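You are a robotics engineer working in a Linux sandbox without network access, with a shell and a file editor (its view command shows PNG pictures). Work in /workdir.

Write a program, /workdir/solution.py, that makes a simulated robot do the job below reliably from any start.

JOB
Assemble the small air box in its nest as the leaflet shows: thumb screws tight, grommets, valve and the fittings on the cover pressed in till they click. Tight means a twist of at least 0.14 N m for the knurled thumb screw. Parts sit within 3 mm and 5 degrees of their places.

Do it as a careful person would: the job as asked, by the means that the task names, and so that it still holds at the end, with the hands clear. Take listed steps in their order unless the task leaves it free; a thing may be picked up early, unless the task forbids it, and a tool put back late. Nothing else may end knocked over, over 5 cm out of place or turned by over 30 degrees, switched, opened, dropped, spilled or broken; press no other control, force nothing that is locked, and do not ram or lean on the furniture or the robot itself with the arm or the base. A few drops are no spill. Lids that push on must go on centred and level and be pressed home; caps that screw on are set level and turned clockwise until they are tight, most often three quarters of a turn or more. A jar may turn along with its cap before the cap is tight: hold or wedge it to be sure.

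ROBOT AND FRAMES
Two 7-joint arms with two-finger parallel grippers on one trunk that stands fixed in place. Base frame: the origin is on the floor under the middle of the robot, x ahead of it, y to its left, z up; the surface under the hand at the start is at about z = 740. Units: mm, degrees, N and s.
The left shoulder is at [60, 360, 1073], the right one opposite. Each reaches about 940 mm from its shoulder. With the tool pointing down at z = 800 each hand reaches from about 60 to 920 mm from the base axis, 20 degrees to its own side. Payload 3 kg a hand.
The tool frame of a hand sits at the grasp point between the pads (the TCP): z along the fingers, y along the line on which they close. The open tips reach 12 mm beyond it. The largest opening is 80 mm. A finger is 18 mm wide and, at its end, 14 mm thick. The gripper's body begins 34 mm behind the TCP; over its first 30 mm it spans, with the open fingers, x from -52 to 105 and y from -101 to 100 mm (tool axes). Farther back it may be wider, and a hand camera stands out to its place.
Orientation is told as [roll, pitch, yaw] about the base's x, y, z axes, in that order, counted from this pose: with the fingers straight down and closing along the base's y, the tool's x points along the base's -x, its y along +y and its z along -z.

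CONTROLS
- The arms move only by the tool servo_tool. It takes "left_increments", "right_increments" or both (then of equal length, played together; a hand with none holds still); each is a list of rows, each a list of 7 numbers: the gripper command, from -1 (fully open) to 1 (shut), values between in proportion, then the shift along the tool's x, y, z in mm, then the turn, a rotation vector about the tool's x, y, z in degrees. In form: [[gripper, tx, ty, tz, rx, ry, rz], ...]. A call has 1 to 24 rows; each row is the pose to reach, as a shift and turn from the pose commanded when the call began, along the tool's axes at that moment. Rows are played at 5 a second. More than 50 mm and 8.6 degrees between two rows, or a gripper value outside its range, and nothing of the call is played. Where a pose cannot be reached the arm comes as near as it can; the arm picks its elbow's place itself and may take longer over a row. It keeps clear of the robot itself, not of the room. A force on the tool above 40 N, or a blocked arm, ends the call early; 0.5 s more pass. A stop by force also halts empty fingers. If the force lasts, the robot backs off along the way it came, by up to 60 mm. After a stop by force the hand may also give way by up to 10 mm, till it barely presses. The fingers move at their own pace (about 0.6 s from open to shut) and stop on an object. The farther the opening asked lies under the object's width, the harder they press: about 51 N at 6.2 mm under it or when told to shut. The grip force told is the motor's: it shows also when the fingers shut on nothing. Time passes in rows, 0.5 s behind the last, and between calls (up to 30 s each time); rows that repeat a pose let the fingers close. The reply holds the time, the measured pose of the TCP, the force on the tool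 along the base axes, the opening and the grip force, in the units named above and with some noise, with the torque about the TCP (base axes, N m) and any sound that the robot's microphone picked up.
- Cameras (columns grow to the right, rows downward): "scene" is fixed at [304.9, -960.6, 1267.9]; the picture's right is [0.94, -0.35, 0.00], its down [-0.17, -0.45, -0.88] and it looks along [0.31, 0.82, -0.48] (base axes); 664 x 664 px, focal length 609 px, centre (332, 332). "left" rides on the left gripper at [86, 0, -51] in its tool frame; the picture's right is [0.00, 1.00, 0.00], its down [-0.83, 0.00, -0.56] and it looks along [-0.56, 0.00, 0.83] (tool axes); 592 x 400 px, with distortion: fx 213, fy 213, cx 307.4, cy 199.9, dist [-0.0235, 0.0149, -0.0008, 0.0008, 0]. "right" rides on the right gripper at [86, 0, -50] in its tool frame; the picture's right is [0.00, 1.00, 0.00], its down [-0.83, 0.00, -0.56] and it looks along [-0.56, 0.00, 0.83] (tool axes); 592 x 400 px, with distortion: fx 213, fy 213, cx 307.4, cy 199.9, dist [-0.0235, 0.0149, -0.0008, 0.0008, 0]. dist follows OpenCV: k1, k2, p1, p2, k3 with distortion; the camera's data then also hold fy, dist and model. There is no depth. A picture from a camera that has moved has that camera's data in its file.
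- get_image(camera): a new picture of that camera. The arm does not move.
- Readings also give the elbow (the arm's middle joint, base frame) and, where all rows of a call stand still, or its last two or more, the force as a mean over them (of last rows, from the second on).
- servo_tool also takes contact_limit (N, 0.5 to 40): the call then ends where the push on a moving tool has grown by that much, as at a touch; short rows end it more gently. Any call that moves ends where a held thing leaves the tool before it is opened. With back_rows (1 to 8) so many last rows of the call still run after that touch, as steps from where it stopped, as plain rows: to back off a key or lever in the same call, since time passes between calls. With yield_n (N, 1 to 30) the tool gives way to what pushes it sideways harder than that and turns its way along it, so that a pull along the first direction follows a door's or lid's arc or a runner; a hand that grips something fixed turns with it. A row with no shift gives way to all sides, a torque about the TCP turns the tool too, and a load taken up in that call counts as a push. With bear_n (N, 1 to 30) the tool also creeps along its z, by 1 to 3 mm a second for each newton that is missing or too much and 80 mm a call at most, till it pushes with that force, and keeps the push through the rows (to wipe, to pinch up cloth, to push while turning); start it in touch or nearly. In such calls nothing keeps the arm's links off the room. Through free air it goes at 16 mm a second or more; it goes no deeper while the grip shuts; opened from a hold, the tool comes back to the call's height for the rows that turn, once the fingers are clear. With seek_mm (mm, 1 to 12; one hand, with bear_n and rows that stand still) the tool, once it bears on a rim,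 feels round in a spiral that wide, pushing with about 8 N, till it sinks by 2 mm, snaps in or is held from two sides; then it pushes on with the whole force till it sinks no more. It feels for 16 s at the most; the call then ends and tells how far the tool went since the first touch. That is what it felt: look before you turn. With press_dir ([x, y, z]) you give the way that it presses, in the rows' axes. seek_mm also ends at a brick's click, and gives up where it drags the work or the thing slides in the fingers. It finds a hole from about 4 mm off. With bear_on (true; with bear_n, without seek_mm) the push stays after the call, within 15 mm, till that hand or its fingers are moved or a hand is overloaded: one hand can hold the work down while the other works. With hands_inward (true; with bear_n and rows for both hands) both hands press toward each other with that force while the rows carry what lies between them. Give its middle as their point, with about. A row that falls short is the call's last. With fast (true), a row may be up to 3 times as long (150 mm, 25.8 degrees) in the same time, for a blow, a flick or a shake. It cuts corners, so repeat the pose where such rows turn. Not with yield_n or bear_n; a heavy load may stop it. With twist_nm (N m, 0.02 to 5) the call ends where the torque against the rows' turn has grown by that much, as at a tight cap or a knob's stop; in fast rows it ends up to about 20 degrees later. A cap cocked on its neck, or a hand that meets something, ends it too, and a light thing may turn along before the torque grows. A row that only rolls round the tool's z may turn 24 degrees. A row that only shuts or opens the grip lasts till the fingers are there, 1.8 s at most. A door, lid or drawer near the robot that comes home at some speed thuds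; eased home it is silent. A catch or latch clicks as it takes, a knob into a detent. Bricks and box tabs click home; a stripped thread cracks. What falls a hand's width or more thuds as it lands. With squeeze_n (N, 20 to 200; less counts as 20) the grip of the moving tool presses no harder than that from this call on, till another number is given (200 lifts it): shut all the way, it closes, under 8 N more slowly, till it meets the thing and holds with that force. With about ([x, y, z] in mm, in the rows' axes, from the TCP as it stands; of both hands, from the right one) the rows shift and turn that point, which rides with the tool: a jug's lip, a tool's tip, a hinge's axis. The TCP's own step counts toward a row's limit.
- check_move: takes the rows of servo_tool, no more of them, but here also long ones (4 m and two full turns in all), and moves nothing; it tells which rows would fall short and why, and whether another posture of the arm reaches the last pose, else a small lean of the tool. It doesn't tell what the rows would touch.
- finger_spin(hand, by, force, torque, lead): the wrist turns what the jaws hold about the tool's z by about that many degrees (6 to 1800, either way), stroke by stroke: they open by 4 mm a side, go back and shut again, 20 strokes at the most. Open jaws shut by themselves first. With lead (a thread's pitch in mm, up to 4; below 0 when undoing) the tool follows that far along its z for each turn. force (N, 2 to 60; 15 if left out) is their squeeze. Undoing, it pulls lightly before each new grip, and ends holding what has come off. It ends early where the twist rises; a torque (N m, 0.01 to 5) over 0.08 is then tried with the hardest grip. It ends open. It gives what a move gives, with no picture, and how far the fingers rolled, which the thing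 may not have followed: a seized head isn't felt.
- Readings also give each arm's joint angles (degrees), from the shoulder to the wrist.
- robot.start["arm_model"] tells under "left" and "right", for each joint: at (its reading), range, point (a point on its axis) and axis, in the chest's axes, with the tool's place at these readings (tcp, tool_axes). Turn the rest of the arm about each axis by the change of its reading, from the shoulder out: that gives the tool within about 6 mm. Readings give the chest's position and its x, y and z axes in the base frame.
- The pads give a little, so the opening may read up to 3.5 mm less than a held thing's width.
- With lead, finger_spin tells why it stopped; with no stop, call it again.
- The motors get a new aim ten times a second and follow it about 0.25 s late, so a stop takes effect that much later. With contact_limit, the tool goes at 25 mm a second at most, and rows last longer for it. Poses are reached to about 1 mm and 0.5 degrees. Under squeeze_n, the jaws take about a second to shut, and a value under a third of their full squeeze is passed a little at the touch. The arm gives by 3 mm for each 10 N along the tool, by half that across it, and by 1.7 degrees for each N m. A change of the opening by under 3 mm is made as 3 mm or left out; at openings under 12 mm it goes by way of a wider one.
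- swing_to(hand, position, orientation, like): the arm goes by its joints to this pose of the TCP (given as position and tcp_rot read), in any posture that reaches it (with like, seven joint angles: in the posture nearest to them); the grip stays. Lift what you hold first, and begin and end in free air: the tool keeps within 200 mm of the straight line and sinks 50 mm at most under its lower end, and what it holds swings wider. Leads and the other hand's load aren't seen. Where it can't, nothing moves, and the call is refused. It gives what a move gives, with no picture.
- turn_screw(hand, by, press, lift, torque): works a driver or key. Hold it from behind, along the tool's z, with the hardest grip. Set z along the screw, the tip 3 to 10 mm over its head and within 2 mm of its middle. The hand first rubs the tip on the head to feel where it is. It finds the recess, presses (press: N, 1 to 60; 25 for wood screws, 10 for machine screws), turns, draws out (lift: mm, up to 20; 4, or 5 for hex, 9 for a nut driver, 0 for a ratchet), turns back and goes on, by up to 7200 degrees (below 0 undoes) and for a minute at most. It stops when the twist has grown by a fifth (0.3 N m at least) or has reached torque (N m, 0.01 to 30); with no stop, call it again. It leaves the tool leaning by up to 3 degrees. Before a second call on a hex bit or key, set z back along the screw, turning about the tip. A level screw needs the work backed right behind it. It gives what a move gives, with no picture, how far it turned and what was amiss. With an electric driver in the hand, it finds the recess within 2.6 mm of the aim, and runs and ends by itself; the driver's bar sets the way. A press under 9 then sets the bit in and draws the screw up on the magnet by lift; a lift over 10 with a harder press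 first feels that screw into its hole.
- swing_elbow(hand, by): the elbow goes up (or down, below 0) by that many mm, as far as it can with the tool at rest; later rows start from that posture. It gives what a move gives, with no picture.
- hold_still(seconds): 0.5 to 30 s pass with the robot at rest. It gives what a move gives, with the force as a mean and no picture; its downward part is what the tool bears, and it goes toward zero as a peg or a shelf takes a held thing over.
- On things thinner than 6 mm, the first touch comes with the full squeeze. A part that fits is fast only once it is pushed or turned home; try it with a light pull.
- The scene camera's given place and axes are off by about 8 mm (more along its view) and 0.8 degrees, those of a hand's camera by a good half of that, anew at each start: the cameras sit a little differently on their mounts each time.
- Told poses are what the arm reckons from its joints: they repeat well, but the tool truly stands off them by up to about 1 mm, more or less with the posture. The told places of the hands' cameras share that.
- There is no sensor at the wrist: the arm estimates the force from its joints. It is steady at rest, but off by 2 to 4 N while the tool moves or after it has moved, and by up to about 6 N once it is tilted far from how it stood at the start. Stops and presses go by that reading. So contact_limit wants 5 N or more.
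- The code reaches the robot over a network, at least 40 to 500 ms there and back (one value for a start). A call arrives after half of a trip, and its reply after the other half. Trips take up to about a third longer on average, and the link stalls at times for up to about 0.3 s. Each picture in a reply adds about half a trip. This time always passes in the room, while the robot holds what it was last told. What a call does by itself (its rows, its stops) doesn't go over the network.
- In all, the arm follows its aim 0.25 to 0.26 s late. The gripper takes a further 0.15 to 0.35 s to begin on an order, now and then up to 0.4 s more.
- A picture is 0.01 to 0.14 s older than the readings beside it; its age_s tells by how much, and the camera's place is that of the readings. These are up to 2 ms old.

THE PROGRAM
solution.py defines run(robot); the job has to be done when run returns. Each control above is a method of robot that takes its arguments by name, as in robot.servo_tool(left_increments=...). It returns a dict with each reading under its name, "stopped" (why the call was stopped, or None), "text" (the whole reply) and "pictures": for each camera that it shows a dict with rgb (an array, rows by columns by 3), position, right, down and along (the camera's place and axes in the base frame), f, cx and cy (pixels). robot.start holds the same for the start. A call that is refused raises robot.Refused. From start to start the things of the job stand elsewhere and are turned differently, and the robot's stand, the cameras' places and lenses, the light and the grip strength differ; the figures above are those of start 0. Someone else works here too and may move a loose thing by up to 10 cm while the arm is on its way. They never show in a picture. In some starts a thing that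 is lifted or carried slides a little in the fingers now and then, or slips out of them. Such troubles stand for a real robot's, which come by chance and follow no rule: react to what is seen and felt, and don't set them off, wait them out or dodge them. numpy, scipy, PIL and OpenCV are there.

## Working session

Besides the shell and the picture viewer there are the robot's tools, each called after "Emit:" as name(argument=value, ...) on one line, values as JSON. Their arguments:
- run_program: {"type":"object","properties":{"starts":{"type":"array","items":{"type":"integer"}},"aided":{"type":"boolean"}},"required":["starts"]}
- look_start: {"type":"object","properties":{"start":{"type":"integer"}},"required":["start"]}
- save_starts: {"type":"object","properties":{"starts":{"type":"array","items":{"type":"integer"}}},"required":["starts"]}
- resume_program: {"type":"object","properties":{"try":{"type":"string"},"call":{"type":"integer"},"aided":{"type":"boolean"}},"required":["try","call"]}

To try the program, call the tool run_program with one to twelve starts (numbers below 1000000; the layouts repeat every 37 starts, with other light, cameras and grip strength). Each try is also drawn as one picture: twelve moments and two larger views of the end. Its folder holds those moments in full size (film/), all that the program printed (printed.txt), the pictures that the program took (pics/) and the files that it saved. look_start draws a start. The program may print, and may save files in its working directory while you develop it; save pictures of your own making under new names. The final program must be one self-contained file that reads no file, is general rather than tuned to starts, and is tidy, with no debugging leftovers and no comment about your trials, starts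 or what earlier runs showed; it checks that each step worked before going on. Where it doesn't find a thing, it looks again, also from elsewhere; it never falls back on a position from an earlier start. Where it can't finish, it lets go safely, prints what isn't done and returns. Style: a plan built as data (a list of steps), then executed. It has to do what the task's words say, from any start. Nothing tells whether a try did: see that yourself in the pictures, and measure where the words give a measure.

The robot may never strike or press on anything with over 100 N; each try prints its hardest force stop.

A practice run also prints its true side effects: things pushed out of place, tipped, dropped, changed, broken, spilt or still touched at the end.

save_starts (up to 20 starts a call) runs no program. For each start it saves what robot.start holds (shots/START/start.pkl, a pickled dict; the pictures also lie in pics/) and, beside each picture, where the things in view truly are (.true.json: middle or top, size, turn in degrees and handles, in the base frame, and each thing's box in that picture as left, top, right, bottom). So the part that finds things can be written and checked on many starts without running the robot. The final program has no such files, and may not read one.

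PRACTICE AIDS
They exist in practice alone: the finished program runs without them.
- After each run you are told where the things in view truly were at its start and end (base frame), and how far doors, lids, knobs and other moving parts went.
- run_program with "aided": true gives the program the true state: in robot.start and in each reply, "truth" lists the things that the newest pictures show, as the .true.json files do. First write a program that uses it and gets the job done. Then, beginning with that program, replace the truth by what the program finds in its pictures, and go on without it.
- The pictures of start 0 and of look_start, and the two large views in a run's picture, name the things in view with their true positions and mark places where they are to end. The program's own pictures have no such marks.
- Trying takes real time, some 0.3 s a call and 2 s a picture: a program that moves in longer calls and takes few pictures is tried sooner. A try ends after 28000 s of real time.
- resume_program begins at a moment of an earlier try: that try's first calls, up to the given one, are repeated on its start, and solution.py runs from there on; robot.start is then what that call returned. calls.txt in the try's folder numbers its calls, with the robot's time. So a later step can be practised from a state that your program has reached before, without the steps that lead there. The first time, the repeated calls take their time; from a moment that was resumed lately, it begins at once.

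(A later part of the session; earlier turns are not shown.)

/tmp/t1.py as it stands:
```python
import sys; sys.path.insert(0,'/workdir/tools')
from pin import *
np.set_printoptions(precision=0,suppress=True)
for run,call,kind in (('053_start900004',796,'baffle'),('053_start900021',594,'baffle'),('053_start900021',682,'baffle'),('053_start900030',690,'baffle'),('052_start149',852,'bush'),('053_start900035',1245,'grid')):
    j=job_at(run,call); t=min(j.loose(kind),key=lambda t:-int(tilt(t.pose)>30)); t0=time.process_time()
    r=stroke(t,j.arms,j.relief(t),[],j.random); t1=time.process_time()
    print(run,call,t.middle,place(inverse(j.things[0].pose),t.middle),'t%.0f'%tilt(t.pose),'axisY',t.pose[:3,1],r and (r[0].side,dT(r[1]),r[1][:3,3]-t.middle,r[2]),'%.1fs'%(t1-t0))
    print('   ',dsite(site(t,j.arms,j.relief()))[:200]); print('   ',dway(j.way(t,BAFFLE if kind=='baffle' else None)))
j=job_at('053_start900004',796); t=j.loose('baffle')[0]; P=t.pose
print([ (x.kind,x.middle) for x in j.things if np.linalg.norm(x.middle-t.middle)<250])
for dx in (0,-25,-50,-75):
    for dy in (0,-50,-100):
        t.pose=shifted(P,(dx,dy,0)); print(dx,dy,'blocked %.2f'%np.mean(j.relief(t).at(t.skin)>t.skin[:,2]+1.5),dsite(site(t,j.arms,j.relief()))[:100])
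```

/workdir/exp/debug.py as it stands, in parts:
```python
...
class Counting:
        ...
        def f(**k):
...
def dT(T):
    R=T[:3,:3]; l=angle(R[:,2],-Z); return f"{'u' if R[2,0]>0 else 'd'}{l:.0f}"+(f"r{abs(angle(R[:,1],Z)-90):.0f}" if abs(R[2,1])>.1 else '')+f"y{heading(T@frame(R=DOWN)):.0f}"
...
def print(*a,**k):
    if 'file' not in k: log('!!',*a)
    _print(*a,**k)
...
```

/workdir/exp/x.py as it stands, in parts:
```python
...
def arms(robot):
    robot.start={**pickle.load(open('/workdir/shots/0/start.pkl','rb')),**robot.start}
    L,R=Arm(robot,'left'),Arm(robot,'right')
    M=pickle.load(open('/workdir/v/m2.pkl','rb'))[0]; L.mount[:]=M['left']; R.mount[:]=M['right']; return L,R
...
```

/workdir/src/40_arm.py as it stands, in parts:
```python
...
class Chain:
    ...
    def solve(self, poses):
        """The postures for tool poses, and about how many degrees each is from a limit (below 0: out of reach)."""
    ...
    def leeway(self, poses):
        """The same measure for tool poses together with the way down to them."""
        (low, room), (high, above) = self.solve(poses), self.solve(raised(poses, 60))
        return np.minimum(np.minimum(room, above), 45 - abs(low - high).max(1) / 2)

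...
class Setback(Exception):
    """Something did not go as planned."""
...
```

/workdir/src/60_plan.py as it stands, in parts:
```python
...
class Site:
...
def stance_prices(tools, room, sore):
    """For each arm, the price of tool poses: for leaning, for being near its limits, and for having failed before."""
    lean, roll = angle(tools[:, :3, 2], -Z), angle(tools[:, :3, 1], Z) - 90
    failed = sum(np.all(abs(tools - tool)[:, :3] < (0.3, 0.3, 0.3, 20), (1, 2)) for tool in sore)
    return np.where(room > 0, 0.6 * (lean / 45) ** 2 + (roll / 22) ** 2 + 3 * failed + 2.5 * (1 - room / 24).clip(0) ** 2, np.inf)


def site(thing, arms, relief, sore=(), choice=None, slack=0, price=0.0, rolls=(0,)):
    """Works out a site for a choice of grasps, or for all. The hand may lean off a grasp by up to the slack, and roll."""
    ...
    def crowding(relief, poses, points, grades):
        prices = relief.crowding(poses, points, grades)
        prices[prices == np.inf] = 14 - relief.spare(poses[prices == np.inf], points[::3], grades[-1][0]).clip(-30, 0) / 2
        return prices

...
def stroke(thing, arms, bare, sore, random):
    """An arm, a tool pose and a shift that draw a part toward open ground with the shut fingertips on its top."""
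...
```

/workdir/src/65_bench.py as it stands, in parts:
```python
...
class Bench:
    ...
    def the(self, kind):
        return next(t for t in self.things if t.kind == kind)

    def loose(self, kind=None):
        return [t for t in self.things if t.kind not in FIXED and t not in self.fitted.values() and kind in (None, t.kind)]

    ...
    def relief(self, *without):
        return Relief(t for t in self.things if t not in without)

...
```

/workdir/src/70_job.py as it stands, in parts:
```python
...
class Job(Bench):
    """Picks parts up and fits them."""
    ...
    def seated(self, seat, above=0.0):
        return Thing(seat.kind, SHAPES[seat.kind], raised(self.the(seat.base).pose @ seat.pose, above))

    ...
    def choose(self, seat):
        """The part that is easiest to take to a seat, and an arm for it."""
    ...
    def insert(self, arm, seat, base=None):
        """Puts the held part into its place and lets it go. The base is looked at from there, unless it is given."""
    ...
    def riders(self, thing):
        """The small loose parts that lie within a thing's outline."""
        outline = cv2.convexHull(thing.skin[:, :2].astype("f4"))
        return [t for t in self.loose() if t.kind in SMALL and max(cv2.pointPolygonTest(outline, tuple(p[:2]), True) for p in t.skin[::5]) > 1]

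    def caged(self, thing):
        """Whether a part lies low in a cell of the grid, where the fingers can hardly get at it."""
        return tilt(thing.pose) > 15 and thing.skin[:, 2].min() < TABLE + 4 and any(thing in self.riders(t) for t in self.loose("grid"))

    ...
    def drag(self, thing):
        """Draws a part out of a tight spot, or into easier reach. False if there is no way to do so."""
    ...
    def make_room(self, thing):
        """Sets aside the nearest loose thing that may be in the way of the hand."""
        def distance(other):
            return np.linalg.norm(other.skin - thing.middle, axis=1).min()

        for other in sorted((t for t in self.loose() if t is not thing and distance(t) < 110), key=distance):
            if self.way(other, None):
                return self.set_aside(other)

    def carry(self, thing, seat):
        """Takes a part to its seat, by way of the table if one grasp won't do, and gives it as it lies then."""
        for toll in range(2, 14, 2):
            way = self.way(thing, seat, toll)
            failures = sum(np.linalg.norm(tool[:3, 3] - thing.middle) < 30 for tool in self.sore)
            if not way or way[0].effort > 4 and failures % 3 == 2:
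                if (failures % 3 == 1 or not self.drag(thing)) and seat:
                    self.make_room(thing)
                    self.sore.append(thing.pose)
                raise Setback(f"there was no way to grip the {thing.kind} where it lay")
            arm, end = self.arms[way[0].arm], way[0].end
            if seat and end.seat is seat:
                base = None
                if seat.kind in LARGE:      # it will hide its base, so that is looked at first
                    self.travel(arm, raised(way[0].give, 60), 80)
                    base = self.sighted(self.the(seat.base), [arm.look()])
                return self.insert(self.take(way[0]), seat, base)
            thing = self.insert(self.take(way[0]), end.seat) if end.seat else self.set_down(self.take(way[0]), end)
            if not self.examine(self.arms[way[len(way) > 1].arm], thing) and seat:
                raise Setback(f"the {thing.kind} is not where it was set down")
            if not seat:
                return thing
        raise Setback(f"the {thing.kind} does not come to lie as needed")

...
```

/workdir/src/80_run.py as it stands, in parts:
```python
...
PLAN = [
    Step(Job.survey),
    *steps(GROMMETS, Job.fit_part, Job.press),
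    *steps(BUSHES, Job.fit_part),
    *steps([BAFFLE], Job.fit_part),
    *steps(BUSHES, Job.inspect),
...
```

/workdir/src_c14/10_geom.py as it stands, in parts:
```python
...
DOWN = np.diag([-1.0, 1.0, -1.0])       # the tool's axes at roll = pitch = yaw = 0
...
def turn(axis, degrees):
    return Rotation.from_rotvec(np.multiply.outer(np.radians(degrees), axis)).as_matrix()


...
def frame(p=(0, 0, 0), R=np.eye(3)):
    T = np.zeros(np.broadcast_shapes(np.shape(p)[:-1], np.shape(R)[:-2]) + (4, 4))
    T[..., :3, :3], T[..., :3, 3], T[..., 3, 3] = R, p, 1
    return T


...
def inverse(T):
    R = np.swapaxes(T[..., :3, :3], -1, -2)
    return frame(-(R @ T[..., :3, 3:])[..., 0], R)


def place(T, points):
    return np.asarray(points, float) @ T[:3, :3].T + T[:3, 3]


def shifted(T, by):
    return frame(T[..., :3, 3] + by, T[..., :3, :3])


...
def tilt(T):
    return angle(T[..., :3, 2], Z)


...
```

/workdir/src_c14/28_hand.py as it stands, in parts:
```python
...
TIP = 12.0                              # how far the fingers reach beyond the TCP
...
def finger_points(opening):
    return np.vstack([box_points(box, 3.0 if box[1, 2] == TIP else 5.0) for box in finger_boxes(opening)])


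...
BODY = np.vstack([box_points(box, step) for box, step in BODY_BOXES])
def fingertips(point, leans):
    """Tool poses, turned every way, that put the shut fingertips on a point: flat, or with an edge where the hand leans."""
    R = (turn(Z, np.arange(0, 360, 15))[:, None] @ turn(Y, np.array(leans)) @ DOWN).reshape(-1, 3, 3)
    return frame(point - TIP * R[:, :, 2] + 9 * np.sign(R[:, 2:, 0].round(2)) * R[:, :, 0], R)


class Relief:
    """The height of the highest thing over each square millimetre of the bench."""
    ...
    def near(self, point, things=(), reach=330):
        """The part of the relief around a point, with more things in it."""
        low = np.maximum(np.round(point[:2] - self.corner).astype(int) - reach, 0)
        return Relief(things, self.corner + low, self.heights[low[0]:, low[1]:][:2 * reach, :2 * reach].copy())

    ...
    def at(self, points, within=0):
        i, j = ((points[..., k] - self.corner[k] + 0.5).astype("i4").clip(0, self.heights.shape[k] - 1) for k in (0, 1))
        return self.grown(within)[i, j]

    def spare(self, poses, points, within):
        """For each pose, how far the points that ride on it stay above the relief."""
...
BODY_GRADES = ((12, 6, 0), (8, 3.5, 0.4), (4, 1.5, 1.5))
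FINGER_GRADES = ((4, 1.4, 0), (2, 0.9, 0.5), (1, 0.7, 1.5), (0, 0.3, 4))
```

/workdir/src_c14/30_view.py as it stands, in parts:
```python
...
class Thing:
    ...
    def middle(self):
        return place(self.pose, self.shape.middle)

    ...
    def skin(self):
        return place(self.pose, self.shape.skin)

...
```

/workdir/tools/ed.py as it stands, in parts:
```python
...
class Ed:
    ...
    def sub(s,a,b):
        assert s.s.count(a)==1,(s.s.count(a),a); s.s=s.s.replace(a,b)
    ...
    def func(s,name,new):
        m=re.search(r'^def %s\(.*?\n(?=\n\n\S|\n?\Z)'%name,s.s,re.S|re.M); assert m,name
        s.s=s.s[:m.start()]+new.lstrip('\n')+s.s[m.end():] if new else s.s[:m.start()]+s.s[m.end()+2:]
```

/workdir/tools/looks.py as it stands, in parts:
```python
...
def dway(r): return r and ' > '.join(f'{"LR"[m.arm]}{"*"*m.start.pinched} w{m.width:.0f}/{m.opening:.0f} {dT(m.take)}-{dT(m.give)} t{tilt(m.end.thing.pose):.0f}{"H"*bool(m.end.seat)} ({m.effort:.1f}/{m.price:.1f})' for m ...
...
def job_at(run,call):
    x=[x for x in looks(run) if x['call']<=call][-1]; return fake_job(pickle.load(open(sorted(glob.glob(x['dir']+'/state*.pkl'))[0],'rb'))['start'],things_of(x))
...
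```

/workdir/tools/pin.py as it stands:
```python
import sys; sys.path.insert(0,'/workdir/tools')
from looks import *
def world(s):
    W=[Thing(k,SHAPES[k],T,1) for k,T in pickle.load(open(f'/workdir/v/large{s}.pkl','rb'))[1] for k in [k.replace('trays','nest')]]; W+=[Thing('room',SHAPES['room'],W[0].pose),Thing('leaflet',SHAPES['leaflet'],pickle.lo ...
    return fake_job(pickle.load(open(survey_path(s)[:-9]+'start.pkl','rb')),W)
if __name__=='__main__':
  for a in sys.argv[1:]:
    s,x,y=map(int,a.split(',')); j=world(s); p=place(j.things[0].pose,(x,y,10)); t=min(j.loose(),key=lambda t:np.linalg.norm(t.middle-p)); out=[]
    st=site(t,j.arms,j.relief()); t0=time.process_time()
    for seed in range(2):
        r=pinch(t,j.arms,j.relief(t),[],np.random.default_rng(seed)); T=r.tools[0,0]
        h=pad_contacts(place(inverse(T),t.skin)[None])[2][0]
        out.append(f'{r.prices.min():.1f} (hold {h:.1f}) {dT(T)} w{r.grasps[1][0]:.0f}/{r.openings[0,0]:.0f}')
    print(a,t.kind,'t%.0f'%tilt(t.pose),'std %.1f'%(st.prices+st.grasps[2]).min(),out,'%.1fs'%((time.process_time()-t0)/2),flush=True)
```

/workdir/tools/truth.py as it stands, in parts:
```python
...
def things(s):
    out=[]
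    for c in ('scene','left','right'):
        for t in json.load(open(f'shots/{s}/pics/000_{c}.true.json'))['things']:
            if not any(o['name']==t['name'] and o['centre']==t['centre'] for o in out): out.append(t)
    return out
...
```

```bash
cd /workdir && cat > /tmp/t2.py <<'EOF'
import sys; sys.path.insert(0,'/workdir/tools')
from pin import *
np.set_printoptions(precision=1,suppress=True)
j=job_at('052_start149',852); thing=[t for t in j.loose('bush') if tilt(t.pose)>30][0]; random=j.random; H=j.things[0].pose
bare=j.relief(thing).near(thing.middle); skin=thing.skin; top=skin[:,2].max()
print(place(inverse(H),skin).min(0),place(inverse(H),skin).max(0))
print(bare.at(place(H,[(x,0,0) for x in range(90,112)]))-740)
points = random.choice(skin[skin[:, 2] > top - 3], 60) + random.uniform(-8, 8, (60, 3))
tools = np.concatenate([fingertips(point, (0, -15, 15, -30, 30, 45, 58)) for point in points])
own = Relief([thing]); tools = shifted(tools, -own.spare(tools, finger_points(0), 0)[:, None] * Z); own.heights[own.heights < top - 3] = 0
tools = tools[own.spare(tools, finger_points(0), 0) < 0.3]; print(len(tools))
b=bare.crowding(tools, BODY, BODY_GRADES); f=bare.crowding(tools, finger_points(0), FINGER_GRADES)
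print((b<9).sum(),(f<9).sum(),((b+f)<19).sum())
for k in np.argsort(b+f)[:5]: print(dT(tools[k]),b[k],f[k],place(inverse(H),tools[k][:3,3]))
EOF
OMP_NUM_THREADS=1 python3 /tmp/t2.py
```

```text
[ 92.  -14.4  20.9] [108.4  12.6  35.3]
[72.8 70.1 70.1 70.1 70.1 70.1 70.1 70.1 70.1 22.  22.  22.   7.7  7.7  7.7  7.7  7.7  7.7  7.7  7.7  7.7  7.7]
8846
570 16 6
u58y-90 0.0 0.5 [115.3   4.3  41.9]
u58y-90 0.0 1.5 [114.3  -5.7  42.5]
u58y-90 0.0 1.5 [114.2   1.6  43. ]
u58y-75 0.0 4.0 [116.5  -3.   37.4]
u45y-90 0.0 4.0 [113.4  -4.4  43.6]
```

```bash
cd /workdir && cat > /tmp/e4.py <<'EOF'
import sys; sys.path.insert(0,'/workdir/tools')
from ed import Ed
with Ed('src/60_plan.py') as e:
    e.func('stroke','''def stroke(thing, arms, bare, sore, random):
    """An arm, a tool pose and a shift that draw a part to where it is easier to grip, with the shut fingertips on its top."""
    def rate(tools):
        return bare.crowding(tools, BODY, BODY_GRADES) + bare.crowding(tools, finger_points(0), FINGER_GRADES) \\
            + stance_prices(tools, np.array([arm.chain.leeway(tools) for arm in arms]), sore)

    def drawback(shift):
        end, trail = thing.at(shifted(thing.pose, shift)), skin + shift * np.linspace(0.1, 1, 10)[:, None, None]
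        blocked = np.mean(bare.at(trail) > trail[..., 2] + 1.5)
        reach = max(arm.chain.solve(frame(end.middle[None], DOWN))[1][0] for arm in arms)
        return 30 * blocked - min(reach, 20) / 20 + sum(np.mean(bare.at(end.skin, d) > skin[:, 2].min() + 3) for d in (10, 25, 50)) \\
            + (min(site(end, arms, bare).prices.min(), 12) if blocked < 0.15 else 12)

    bare, own, skin, top = bare.near(thing.middle, reach=430), Relief([thing]), thing.skin, thing.skin[:, 2].max()
    points = random.choice(skin[skin[:, 2] > top - 3], 100) + random.uniform(-8, 8, (100, 3))
    tools = np.concatenate([fingertips(point, (0, -15, 15, -30, 30, 45, 58)) for point in points])
    tools = shifted(tools, -own.spare(tools, finger_points(0), 0)[:, None] * Z)
    own.heights[own.heights < top - 3] = 0
    tools = tools[own.spare(tools, finger_points(0), 0) < 0.3]
    aside = np.linalg.norm((tools[:, :3, 3] + TIP * tools[:, :3, 2] - thing.middle)[:, :2], axis=1) / 8
    shifts = np.array([d * turn(Z, a) @ X for d in (30, 60, 90) for a in range(0, 360, 20)])
    drawbacks, found = np.array([drawback(shift) for shift in shifts]), [(np.inf,)]
    for k in np.argsort(rate(tools).min(0) + aside)[:40]:
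        prices = rate(shifted(tools[k], shifts * np.linspace(0, 1, 4)[:, None, None]).reshape(-1, 4, 4))
        prices = 0.5 * prices.reshape(len(arms), 4, -1).max(1) + aside[k] + drawbacks
        arm, shift = np.unravel_index(np.argmin(prices), prices.shape)
        found.append((prices[arm, shift], arms[arm], tools[k], shifts[shift]))
    return min(found, key=lambda entry: entry[0])[1:]
''')
EOF
python3 /tmp/e4.py; sed -i '/^j=job_at(.053_start900004.,796); t=j.loose/,$d' /tmp/t1.py; OMP_NUM_THREADS=1 python3 /tmp/t1.py | grep -v "^    " ; cat tools/plan.py; cat tools/small.py
```

```text
053_start900004 796 [ 934. -164.  746.] [263. 324.   6.] t90 axisY [-1.  1.  0.] ('right', 'u58y-135', array([-18.,  16.,  20.]), array([  5., -30.,   0.])) 2.4s
053_start900021 594 [ 778. -256.  757.] [306. 168.  17.] t72 axisY [-1.  1.  0.] ('right', 'u15y90', array([-0.,  3., 23.]), array([-69.,  58.,   0.])) 2.6s
053_start900021 682 [ 778. -256.  758.] [306. 169.  18.] t67 axisY [-1.  1. -0.] ('right', 'u15y75', array([ 0.,  4., 23.]), array([  5., -30.,   0.])) 2.2s
053_start900030 690 [ 816. -324.  757.] [324. 207.  17.] t72 axisY [ 0.  1. -0.] ('right', 'd15y15', array([-2., -1., 20.]), array([ 30., -52.,   0.])) 2.0s
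052_start149 852 [ 559. -149.  767.] [99. -0. 27.] t80 axisY [ 0. -1. -0.] ('right', 'u58y-90', array([ -0., -19.,  11.]), array([ 16., -89.,   0.])) 2.0s
053_start900035 1245 [791. 371. 744.] [-321.  231.    4.] t0 axisY [ 1.  0. -0.] ('left', 'u15y-90', array([ 1., -4., 18.]), array([-45.,  78.,   0.])) 4.6s
from pin import *
import os
np.set_printoptions(precision=0)
for s in map(int,sys.argv[1:]):
    j=world(s); t0=time.process_time(); out=[]; H=j.things[0].pose
    j.search=lambda k:1/0
    def fh(arm,base,poses):
        t1=time.process_time(); f=j.foothold(arm,base,poses)
        return 'NOHOLD' if f is None else f'h{dT(f)}{place(inverse(H),f[:3,3])[:2]}'+(f' {time.process_time()-t1:.0f}s' if time.process_time()-t1>2 else '')
    for step in PLAN[1:-1]:
        seat=step.seat
        if step.action is Job.start_screw and j.fitted.get(seat):
            t=j.fitted[seat]; heads=fingertips(place(t.pose,(0,0,43.5-TIP)),[0]); arm,head=j.stance(heads,32,t)
            r=fh(arm,j.the('cover'),np.concatenate([raised(heads,-6),raised(heads,25)]))
            if r=='NOHOLD' or s<2: out.append(f'screw {arm.side[0]} {r}')
        if step.action is Job.press and j.fitted.get(seat):
            t=j.fitted[seat]; arm,T=j.stance(fingertips(place(t.pose,(0,0,t.shape.skin[:,2].max())),(0,-12,12,-24,24)),0,t)
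            if T is None or T[2,2]>-.99: out.append(f'press {seat.kind} {T is not None and dT(T)}')
        if step.action is not Job.fit_part: continue
        if not j.loose(seat.kind): out.append('none '+seat.kind); continue
        t,arm=j.choose(seat); tag=f'{seat.kind[:4]} {place(inverse(H),t.middle).round()} t{tilt(t.pose):.0f}: '; show=False
        if j.caged(t):
            g=j.the('grid')
            for r in j.riders(g):
                if not j.caged(r): w=j.way(r,None); tag+=f'[rider {r.kind} {w and w[0].price:.1f}]'; r.pose=w[0].end.thing.pose
            w=j.way(g,None); tag+=f'CAGED {dway(w)} ;; '; show=True
            if w: g.pose=w[0].end.thing.pose
        for n in range(3):
            way=j.way(t,seat); tag+=str(dway(way))+' ;; '
            show|=not way or len(way)>2 or max(m.price for m in way)>8 or way[0].start.pinched
            if not way or way[-1].end.seat is seat: break
            t.pose=way[0].end.thing.pose
        if seat.steadied and way:
            r=fh(j.arms[way[-1].arm],j.the(seat.base),[raised(way[-1].give,a-seat.let_go) for a in np.linspace(0,seat.entry+34,4)]); tag+=r; show|=r=='NOHOLD' or s<2
        if show: out.append(tag if os.environ.get('V') or not way else seat.kind[:4]+' '+dway(way[-1:])[-24:]+' NOHOLD' if 'NOHOLD' in tag else 'CAGED None' if 'CAGED None' in tag else '')
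        t.pose=j.seated(seat).pose; j.fitted[seat]=t
    for seat in BUSHES:
        t=j.fitted.get(seat)
        if t:
            arm,T=j.stance(fingertips(place(t.pose,(0,0,25)),(0,-12,12,-24,24)),0,t)
            if T is None or s<2: out.append(f'late bush {T is not None and dT(T)} {j.target(seat,j.arms).prices.min():.1f}')
    print(s,'%.0fs'%(time.process_time()-t0),' | '.join(o for o in out if o),flush=True)
import sys,os; sys.path.insert(0,'/workdir/tools')
from dev import *
by=pickle.load(open('v/truth_all.pkl','rb')); TAG=os.environ.get('TAG','new')
KIND={'water baffle':'baffle','brass bush':'bush','flow straightener':'straightener','mounting grommet':'grommet','knurled thumb screw':'screw','drain valve':'valve','blanking bung':'bung','air temperature sensor':'sensor','breather elbow':'elbow'}
WANT={**{k:1 for k in SMALL},'grommet':3,'bush':3,'screw':4}
np.set_printoptions(precision=0)
for s in map(int,sys.argv[1:]):
    V,M,W=survey(s); W+=[Thing('room',SHAPES['room'],W[0].pose),find_leaflet(V,W[0].pose)]; t0=time.process_time()
    H=W[0].pose[:3,3]; F=find_small(WANT,V,W,(H[0]-290,H[0]+380,H[1]-590,H[1]+500)); out=[]
    for n,k in KIND.items():
        for s2,t in by[n]:
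            if s2!=s: continue
            c=[f for f in F if f.kind==k]; f=min(c,key=lambda f:np.linalg.norm(f.middle-t['centre']),default=None)
            d=np.linalg.norm(f.middle-t['centre']) if f else 99
            if d>8: out.append(f"MISS {k}{t['centre']}t{t['tilt']}")
            elif d>4 or abs(tilt(f.pose)-t['tilt'])>12: out.append(f"off {k}{t['centre']} d{d:.0f} t{tilt(f.pose):.0f}/{t['tilt']} {f.score:.2f}")
    for k in WANT:
        if sum(f.kind==k for f in F)<WANT[k]: out.append('short '+k)
    print(s,'%.0fs'%(time.process_time()-t0),'min %.2f mean %.3f'%(min(f.score for f in F),np.mean([f.score for f in F])),*[f'{f.kind}{place(inverse(W[0].pose),f.middle)}{f.score:.2f}' for f in F if f.score<.38],'|',' | '.join(out),flush=True)
    pickle.dump([(t.kind,t.pose,t.score) for t in F],open(f'v/small_{TAG}{s}.pkl','wb'))
```

```bash
cd /workdir && cat > /tmp/e5.py <<'EOF'
import sys; sys.path.insert(0,'/workdir/tools')
from ed import Ed
with Ed('src/60_plan.py') as e:
    e.sub('''    drawbacks, found = np.array([drawback(shift) for shift in shifts]), [(np.inf,)]
''','''    drawbacks, found = np.array([drawback(shift) for shift in shifts]), [(np.inf,)]
    drawbacks[drawbacks > drawback(0 * X) - 0.3] = np.inf
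''')
with Ed('src/70_job.py') as e:
    e.sub('''            if not way or way[0].effort > 4 and failures % 3 == 2:
                if (failures % 3 == 1 or not self.drag(thing)) and seat:
                    self.make_room(thing)
                    self.sore.append(thing.pose)
                raise Setback(f"there was no way to grip the {thing.kind} where it lay")
''','''            if (not way or way[0].effort > 4 and failures % 3 == 2) and self.drag(thing):
                raise Setback(f"the {thing.kind} had to be drawn into the open first")
            if not way:
                if seat:
                    self.make_room(thing)
                raise Setback(f"there was no way to grip the {thing.kind}")
''')
    e.sub("distance(t) < 110","distance(t) < 160")
EOF
python3 /tmp/e5.py; OMP_NUM_THREADS=1 python3 /tmp/t1.py | grep -v "^    "; cat > tools/plan.py <<'EOF'
from pin import *
import os
np.set_printoptions(precision=0)
for s in map(int,sys.argv[1:]):
    j=world(s); t0=time.process_time(); out=[]; H=j.things[0].pose
    for step in PLAN[1:-1]:
        seat=step.seat
        if step.action is not Job.fit_part: continue
        if not j.loose(seat.kind): out.append('none '+seat.kind); continue
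        t,arm=j.choose(seat); tag=f'{seat.kind[:4]} {place(inverse(H),t.middle).round()} t{tilt(t.pose):.0f}: '; show=False
        if j.caged(t):
            g=j.the('grid')
            for r in j.riders(g):
                if not j.caged(r): w=j.way(r,None); tag+=f'[rider {r.kind} {w and w[0].price:.1f}]'; r.pose=w[0].end.thing.pose
            w=j.way(g,None); tag+=f'CAGED {w and round(w[0].price)} ;; '; show=not w
            if w: g.pose=w[0].end.thing.pose
        for n in range(3):
            way=j.way(t,seat)
            if not way:
                r=stroke(t,j.arms,j.relief(t),[],j.random); tag+=f'NOWAY {r and (dT(r[1]),r[2])} ;; '; show=True
                if not r: break
                t.pose=shifted(t.pose,r[2]); continue
            tag+=dway(way[:1])+' ;; '
            show|=way[0].price>9 or way[0].effort>6.5
            if way[0].end.seat is seat: break
            t.pose=way[0].end.thing.pose
        if show: out.append(tag)
        t.pose=j.seated(seat).pose; j.fitted[seat]=t
    print(s,'%.0fs'%(time.process_time()-t0),' | '.join(o for o in out if o),flush=True)
EOF
TAG=new bash tools/all.sh tools/small.py | cut -c1-260
```

```text
053_start900004 796 [ 934. -164.  746.] [263. 324.   6.] t90 axisY [-1.  1.  0.] ('right', 'u58y-135', array([-18.,  16.,  20.]), array([  5., -30.,   0.])) 2.2s
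053_start900021 594 [ 778. -256.  757.] [306. 168.  17.] t72 axisY [-1.  1.  0.] () 1.7s
053_start900021 682 [ 778. -256.  758.] [306. 169.  18.] t67 axisY [-1.  1. -0.] () 1.7s
053_start900030 690 [ 816. -324.  757.] [324. 207.  17.] t72 axisY [ 0.  1. -0.] ('right', 'd15y15', array([-2., -1., 20.]), array([ 30., -52.,   0.])) 1.5s
052_start149 852 [ 559. -149.  767.] [99. -0. 27.] t80 axisY [ 0. -1. -0.] ('right', 'u58y-90', array([ -0., -19.,  11.]), array([ 16., -89.,   0.])) 1.2s
053_start900035 1245 [791. 371. 744.] [-321.  231.    4.] t0 axisY [ 1.  0. -0.] ('left', 'u15y-90', array([ 1., -4., 18.]), array([-45.,  78.,   0.])) 3.6s
0 15s min 0.41 mean 0.603 | 
1 16s min 0.46 mean 0.629 | 
2 9s min 0.45 mean 0.629 | 
3 17s min 0.51 mean 0.623 | 
4 16s min 0.42 mean 0.554 | 
5 16s min 0.44 mean 0.610 | 
6 34s min 0.41 mean 0.562 | 
7 16s min 0.30 mean 0.563 cap[398. 227. 25.]0.30 | off grommet[645.0, -4.0, 753.0] d6 t46/151 0.46
8 14s min 0.42 mean 0.585 | 
9 32s min 0.30 mean 0.501 bush[-100. 229. 6.]0.30 screw[-72. 190. 26.]0.35 screw[-208. -73. 28.]0.30 baffle[232. 138. 13.]0.37 | MISS bush[702.0, -170.0, 755.0]t0 | MISS screw[748.0, -26.0, 765.0]t0 | short bush
10 14s min 0.35 mean 0.570 cap[427. 206. 25.]0.35 | off grommet[818.0, 331.0, 749.0] d6 t31/180 0.41
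11 14s min 0.49 mean 0.651 | 
12 11s min 0.49 mean 0.622 | 
13 11s min 0.42 mean 0.591 | 
14 12s min 0.45 mean 0.615 | 
15 12s min 0.52 mean 0.626 | 
16 17s min 0.37 mean 0.599 screw[160. 125. 14.]0.37 | 
17 10s min 0.48 mean 0.645 | 
18 32s min 0.40 mean 0.553 | 
19 20s min 0.38 mean 0.569 sensor[229. 356. 9.]0.38 | 
20 23s min 0.42 mean 0.566 | 
21 17s min 0.40 mean 0.602 | 
22 13s min 0.44 mean 0.618 | 
23 23s min 0.41 mean 0.583 | 
24 11s min 0.55 mean 0.652 | 
25 13s min 0.48 mean 0.610 | 
26 13s min 0.50 mean 0.599 | 
27 30s min 0.30 mean 0.532 sensor[177. 2. 8.]0.30 | 
28 12s min 0.39 mean 0.569 | off grommet[673.0, 199.0, 749.0] d2 t48/64 0.39
29 26s min 0.41 mean 0.561 | off grommet[476.0, 136.0, 749.0] d5 t19/0 0.52 | off grommet[771.0, 252.0, 749.0] d5 t0/0 0.68 | off grommet[579.0, 113.0, 749.0] d4 t16/0 0.58 | off screw[770.0, 204.0, 748.0] d5 t76/75 0.48
30 12s min 0.50 mean 0.636 | 
31 24s min 0.30 mean 0.534 screw[ 42. 107. 11.]0.30 | MISS screw[711.0, -125.0, 751.0]t90
32 14s min 0.43 mean 0.630 | 
33 11s min 0.49 mean 0.606 | 
34 20s min 0.37 mean 0.621 screw[153. 174. 18.]0.37 | off screw[785.0, -53.0, 754.0] d4 t75/71 0.37 | short cap
35 10s min 0.49 mean 0.627 | 
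36 12s min 0.46 mean 0.614 | 
```

```bash
cd /workdir && ls && wc -l src/*.py && cat tools/all.sh && cat mk.sh
```

```text
exp
log.txt
mk.sh
pics
runs
shots
solution.py
src
src_c10
src_c11
src_c12
src_c13
src_c14
src_c4
src_c5
src_c6
src_c7
src_c9
start0
tools
v
    91 src/10_geom.py
   150 src/20_shape.py
   105 src/25_parts.py
    96 src/28_hand.py
   252 src/30_view.py
   206 src/40_arm.py
   325 src/50_find.py
   270 src/60_plan.py
   242 src/65_bench.py
   500 src/70_job.py
    76 src/80_run.py
  2313 total
export OMP_NUM_THREADS=1 OPENBLAS_NUM_THREADS=1; cd /workdir; (python3 $1 $(seq 0 2 36) > /tmp/o1 2>&1 &  python3 $1 $(seq 1 2 36) >/tmp/o2 2>&1; wait); cat /tmp/o1 /tmp/o2 | sort -n -s | tr -s ' '
#!/bin/bash
# mk.sh [STOP [RUN STEP]] builds a logging solution.py; mk.sh final builds the plain one
cd /workdir
if [ "$1" = final ]; then cat src/[1-8]*.py > solution.py; else
cat src/[1-8]*.py exp/debug.py > solution.py; echo "STOP=${1:-99}" >> solution.py
if [ -n "$2" ]; then r=$2; echo "RESUME=('$r',$3)" >> solution.py; python3 -c "import pickle;print('$r call',pickle.load(open('runs/$r/state$3.pkl','rb'))['call'])"; else echo "RESUME=None" >> solution.py; fi; fi
python3 -c "import solution" && python3 -m pyflakes solution.py 2>/dev/null | head
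```

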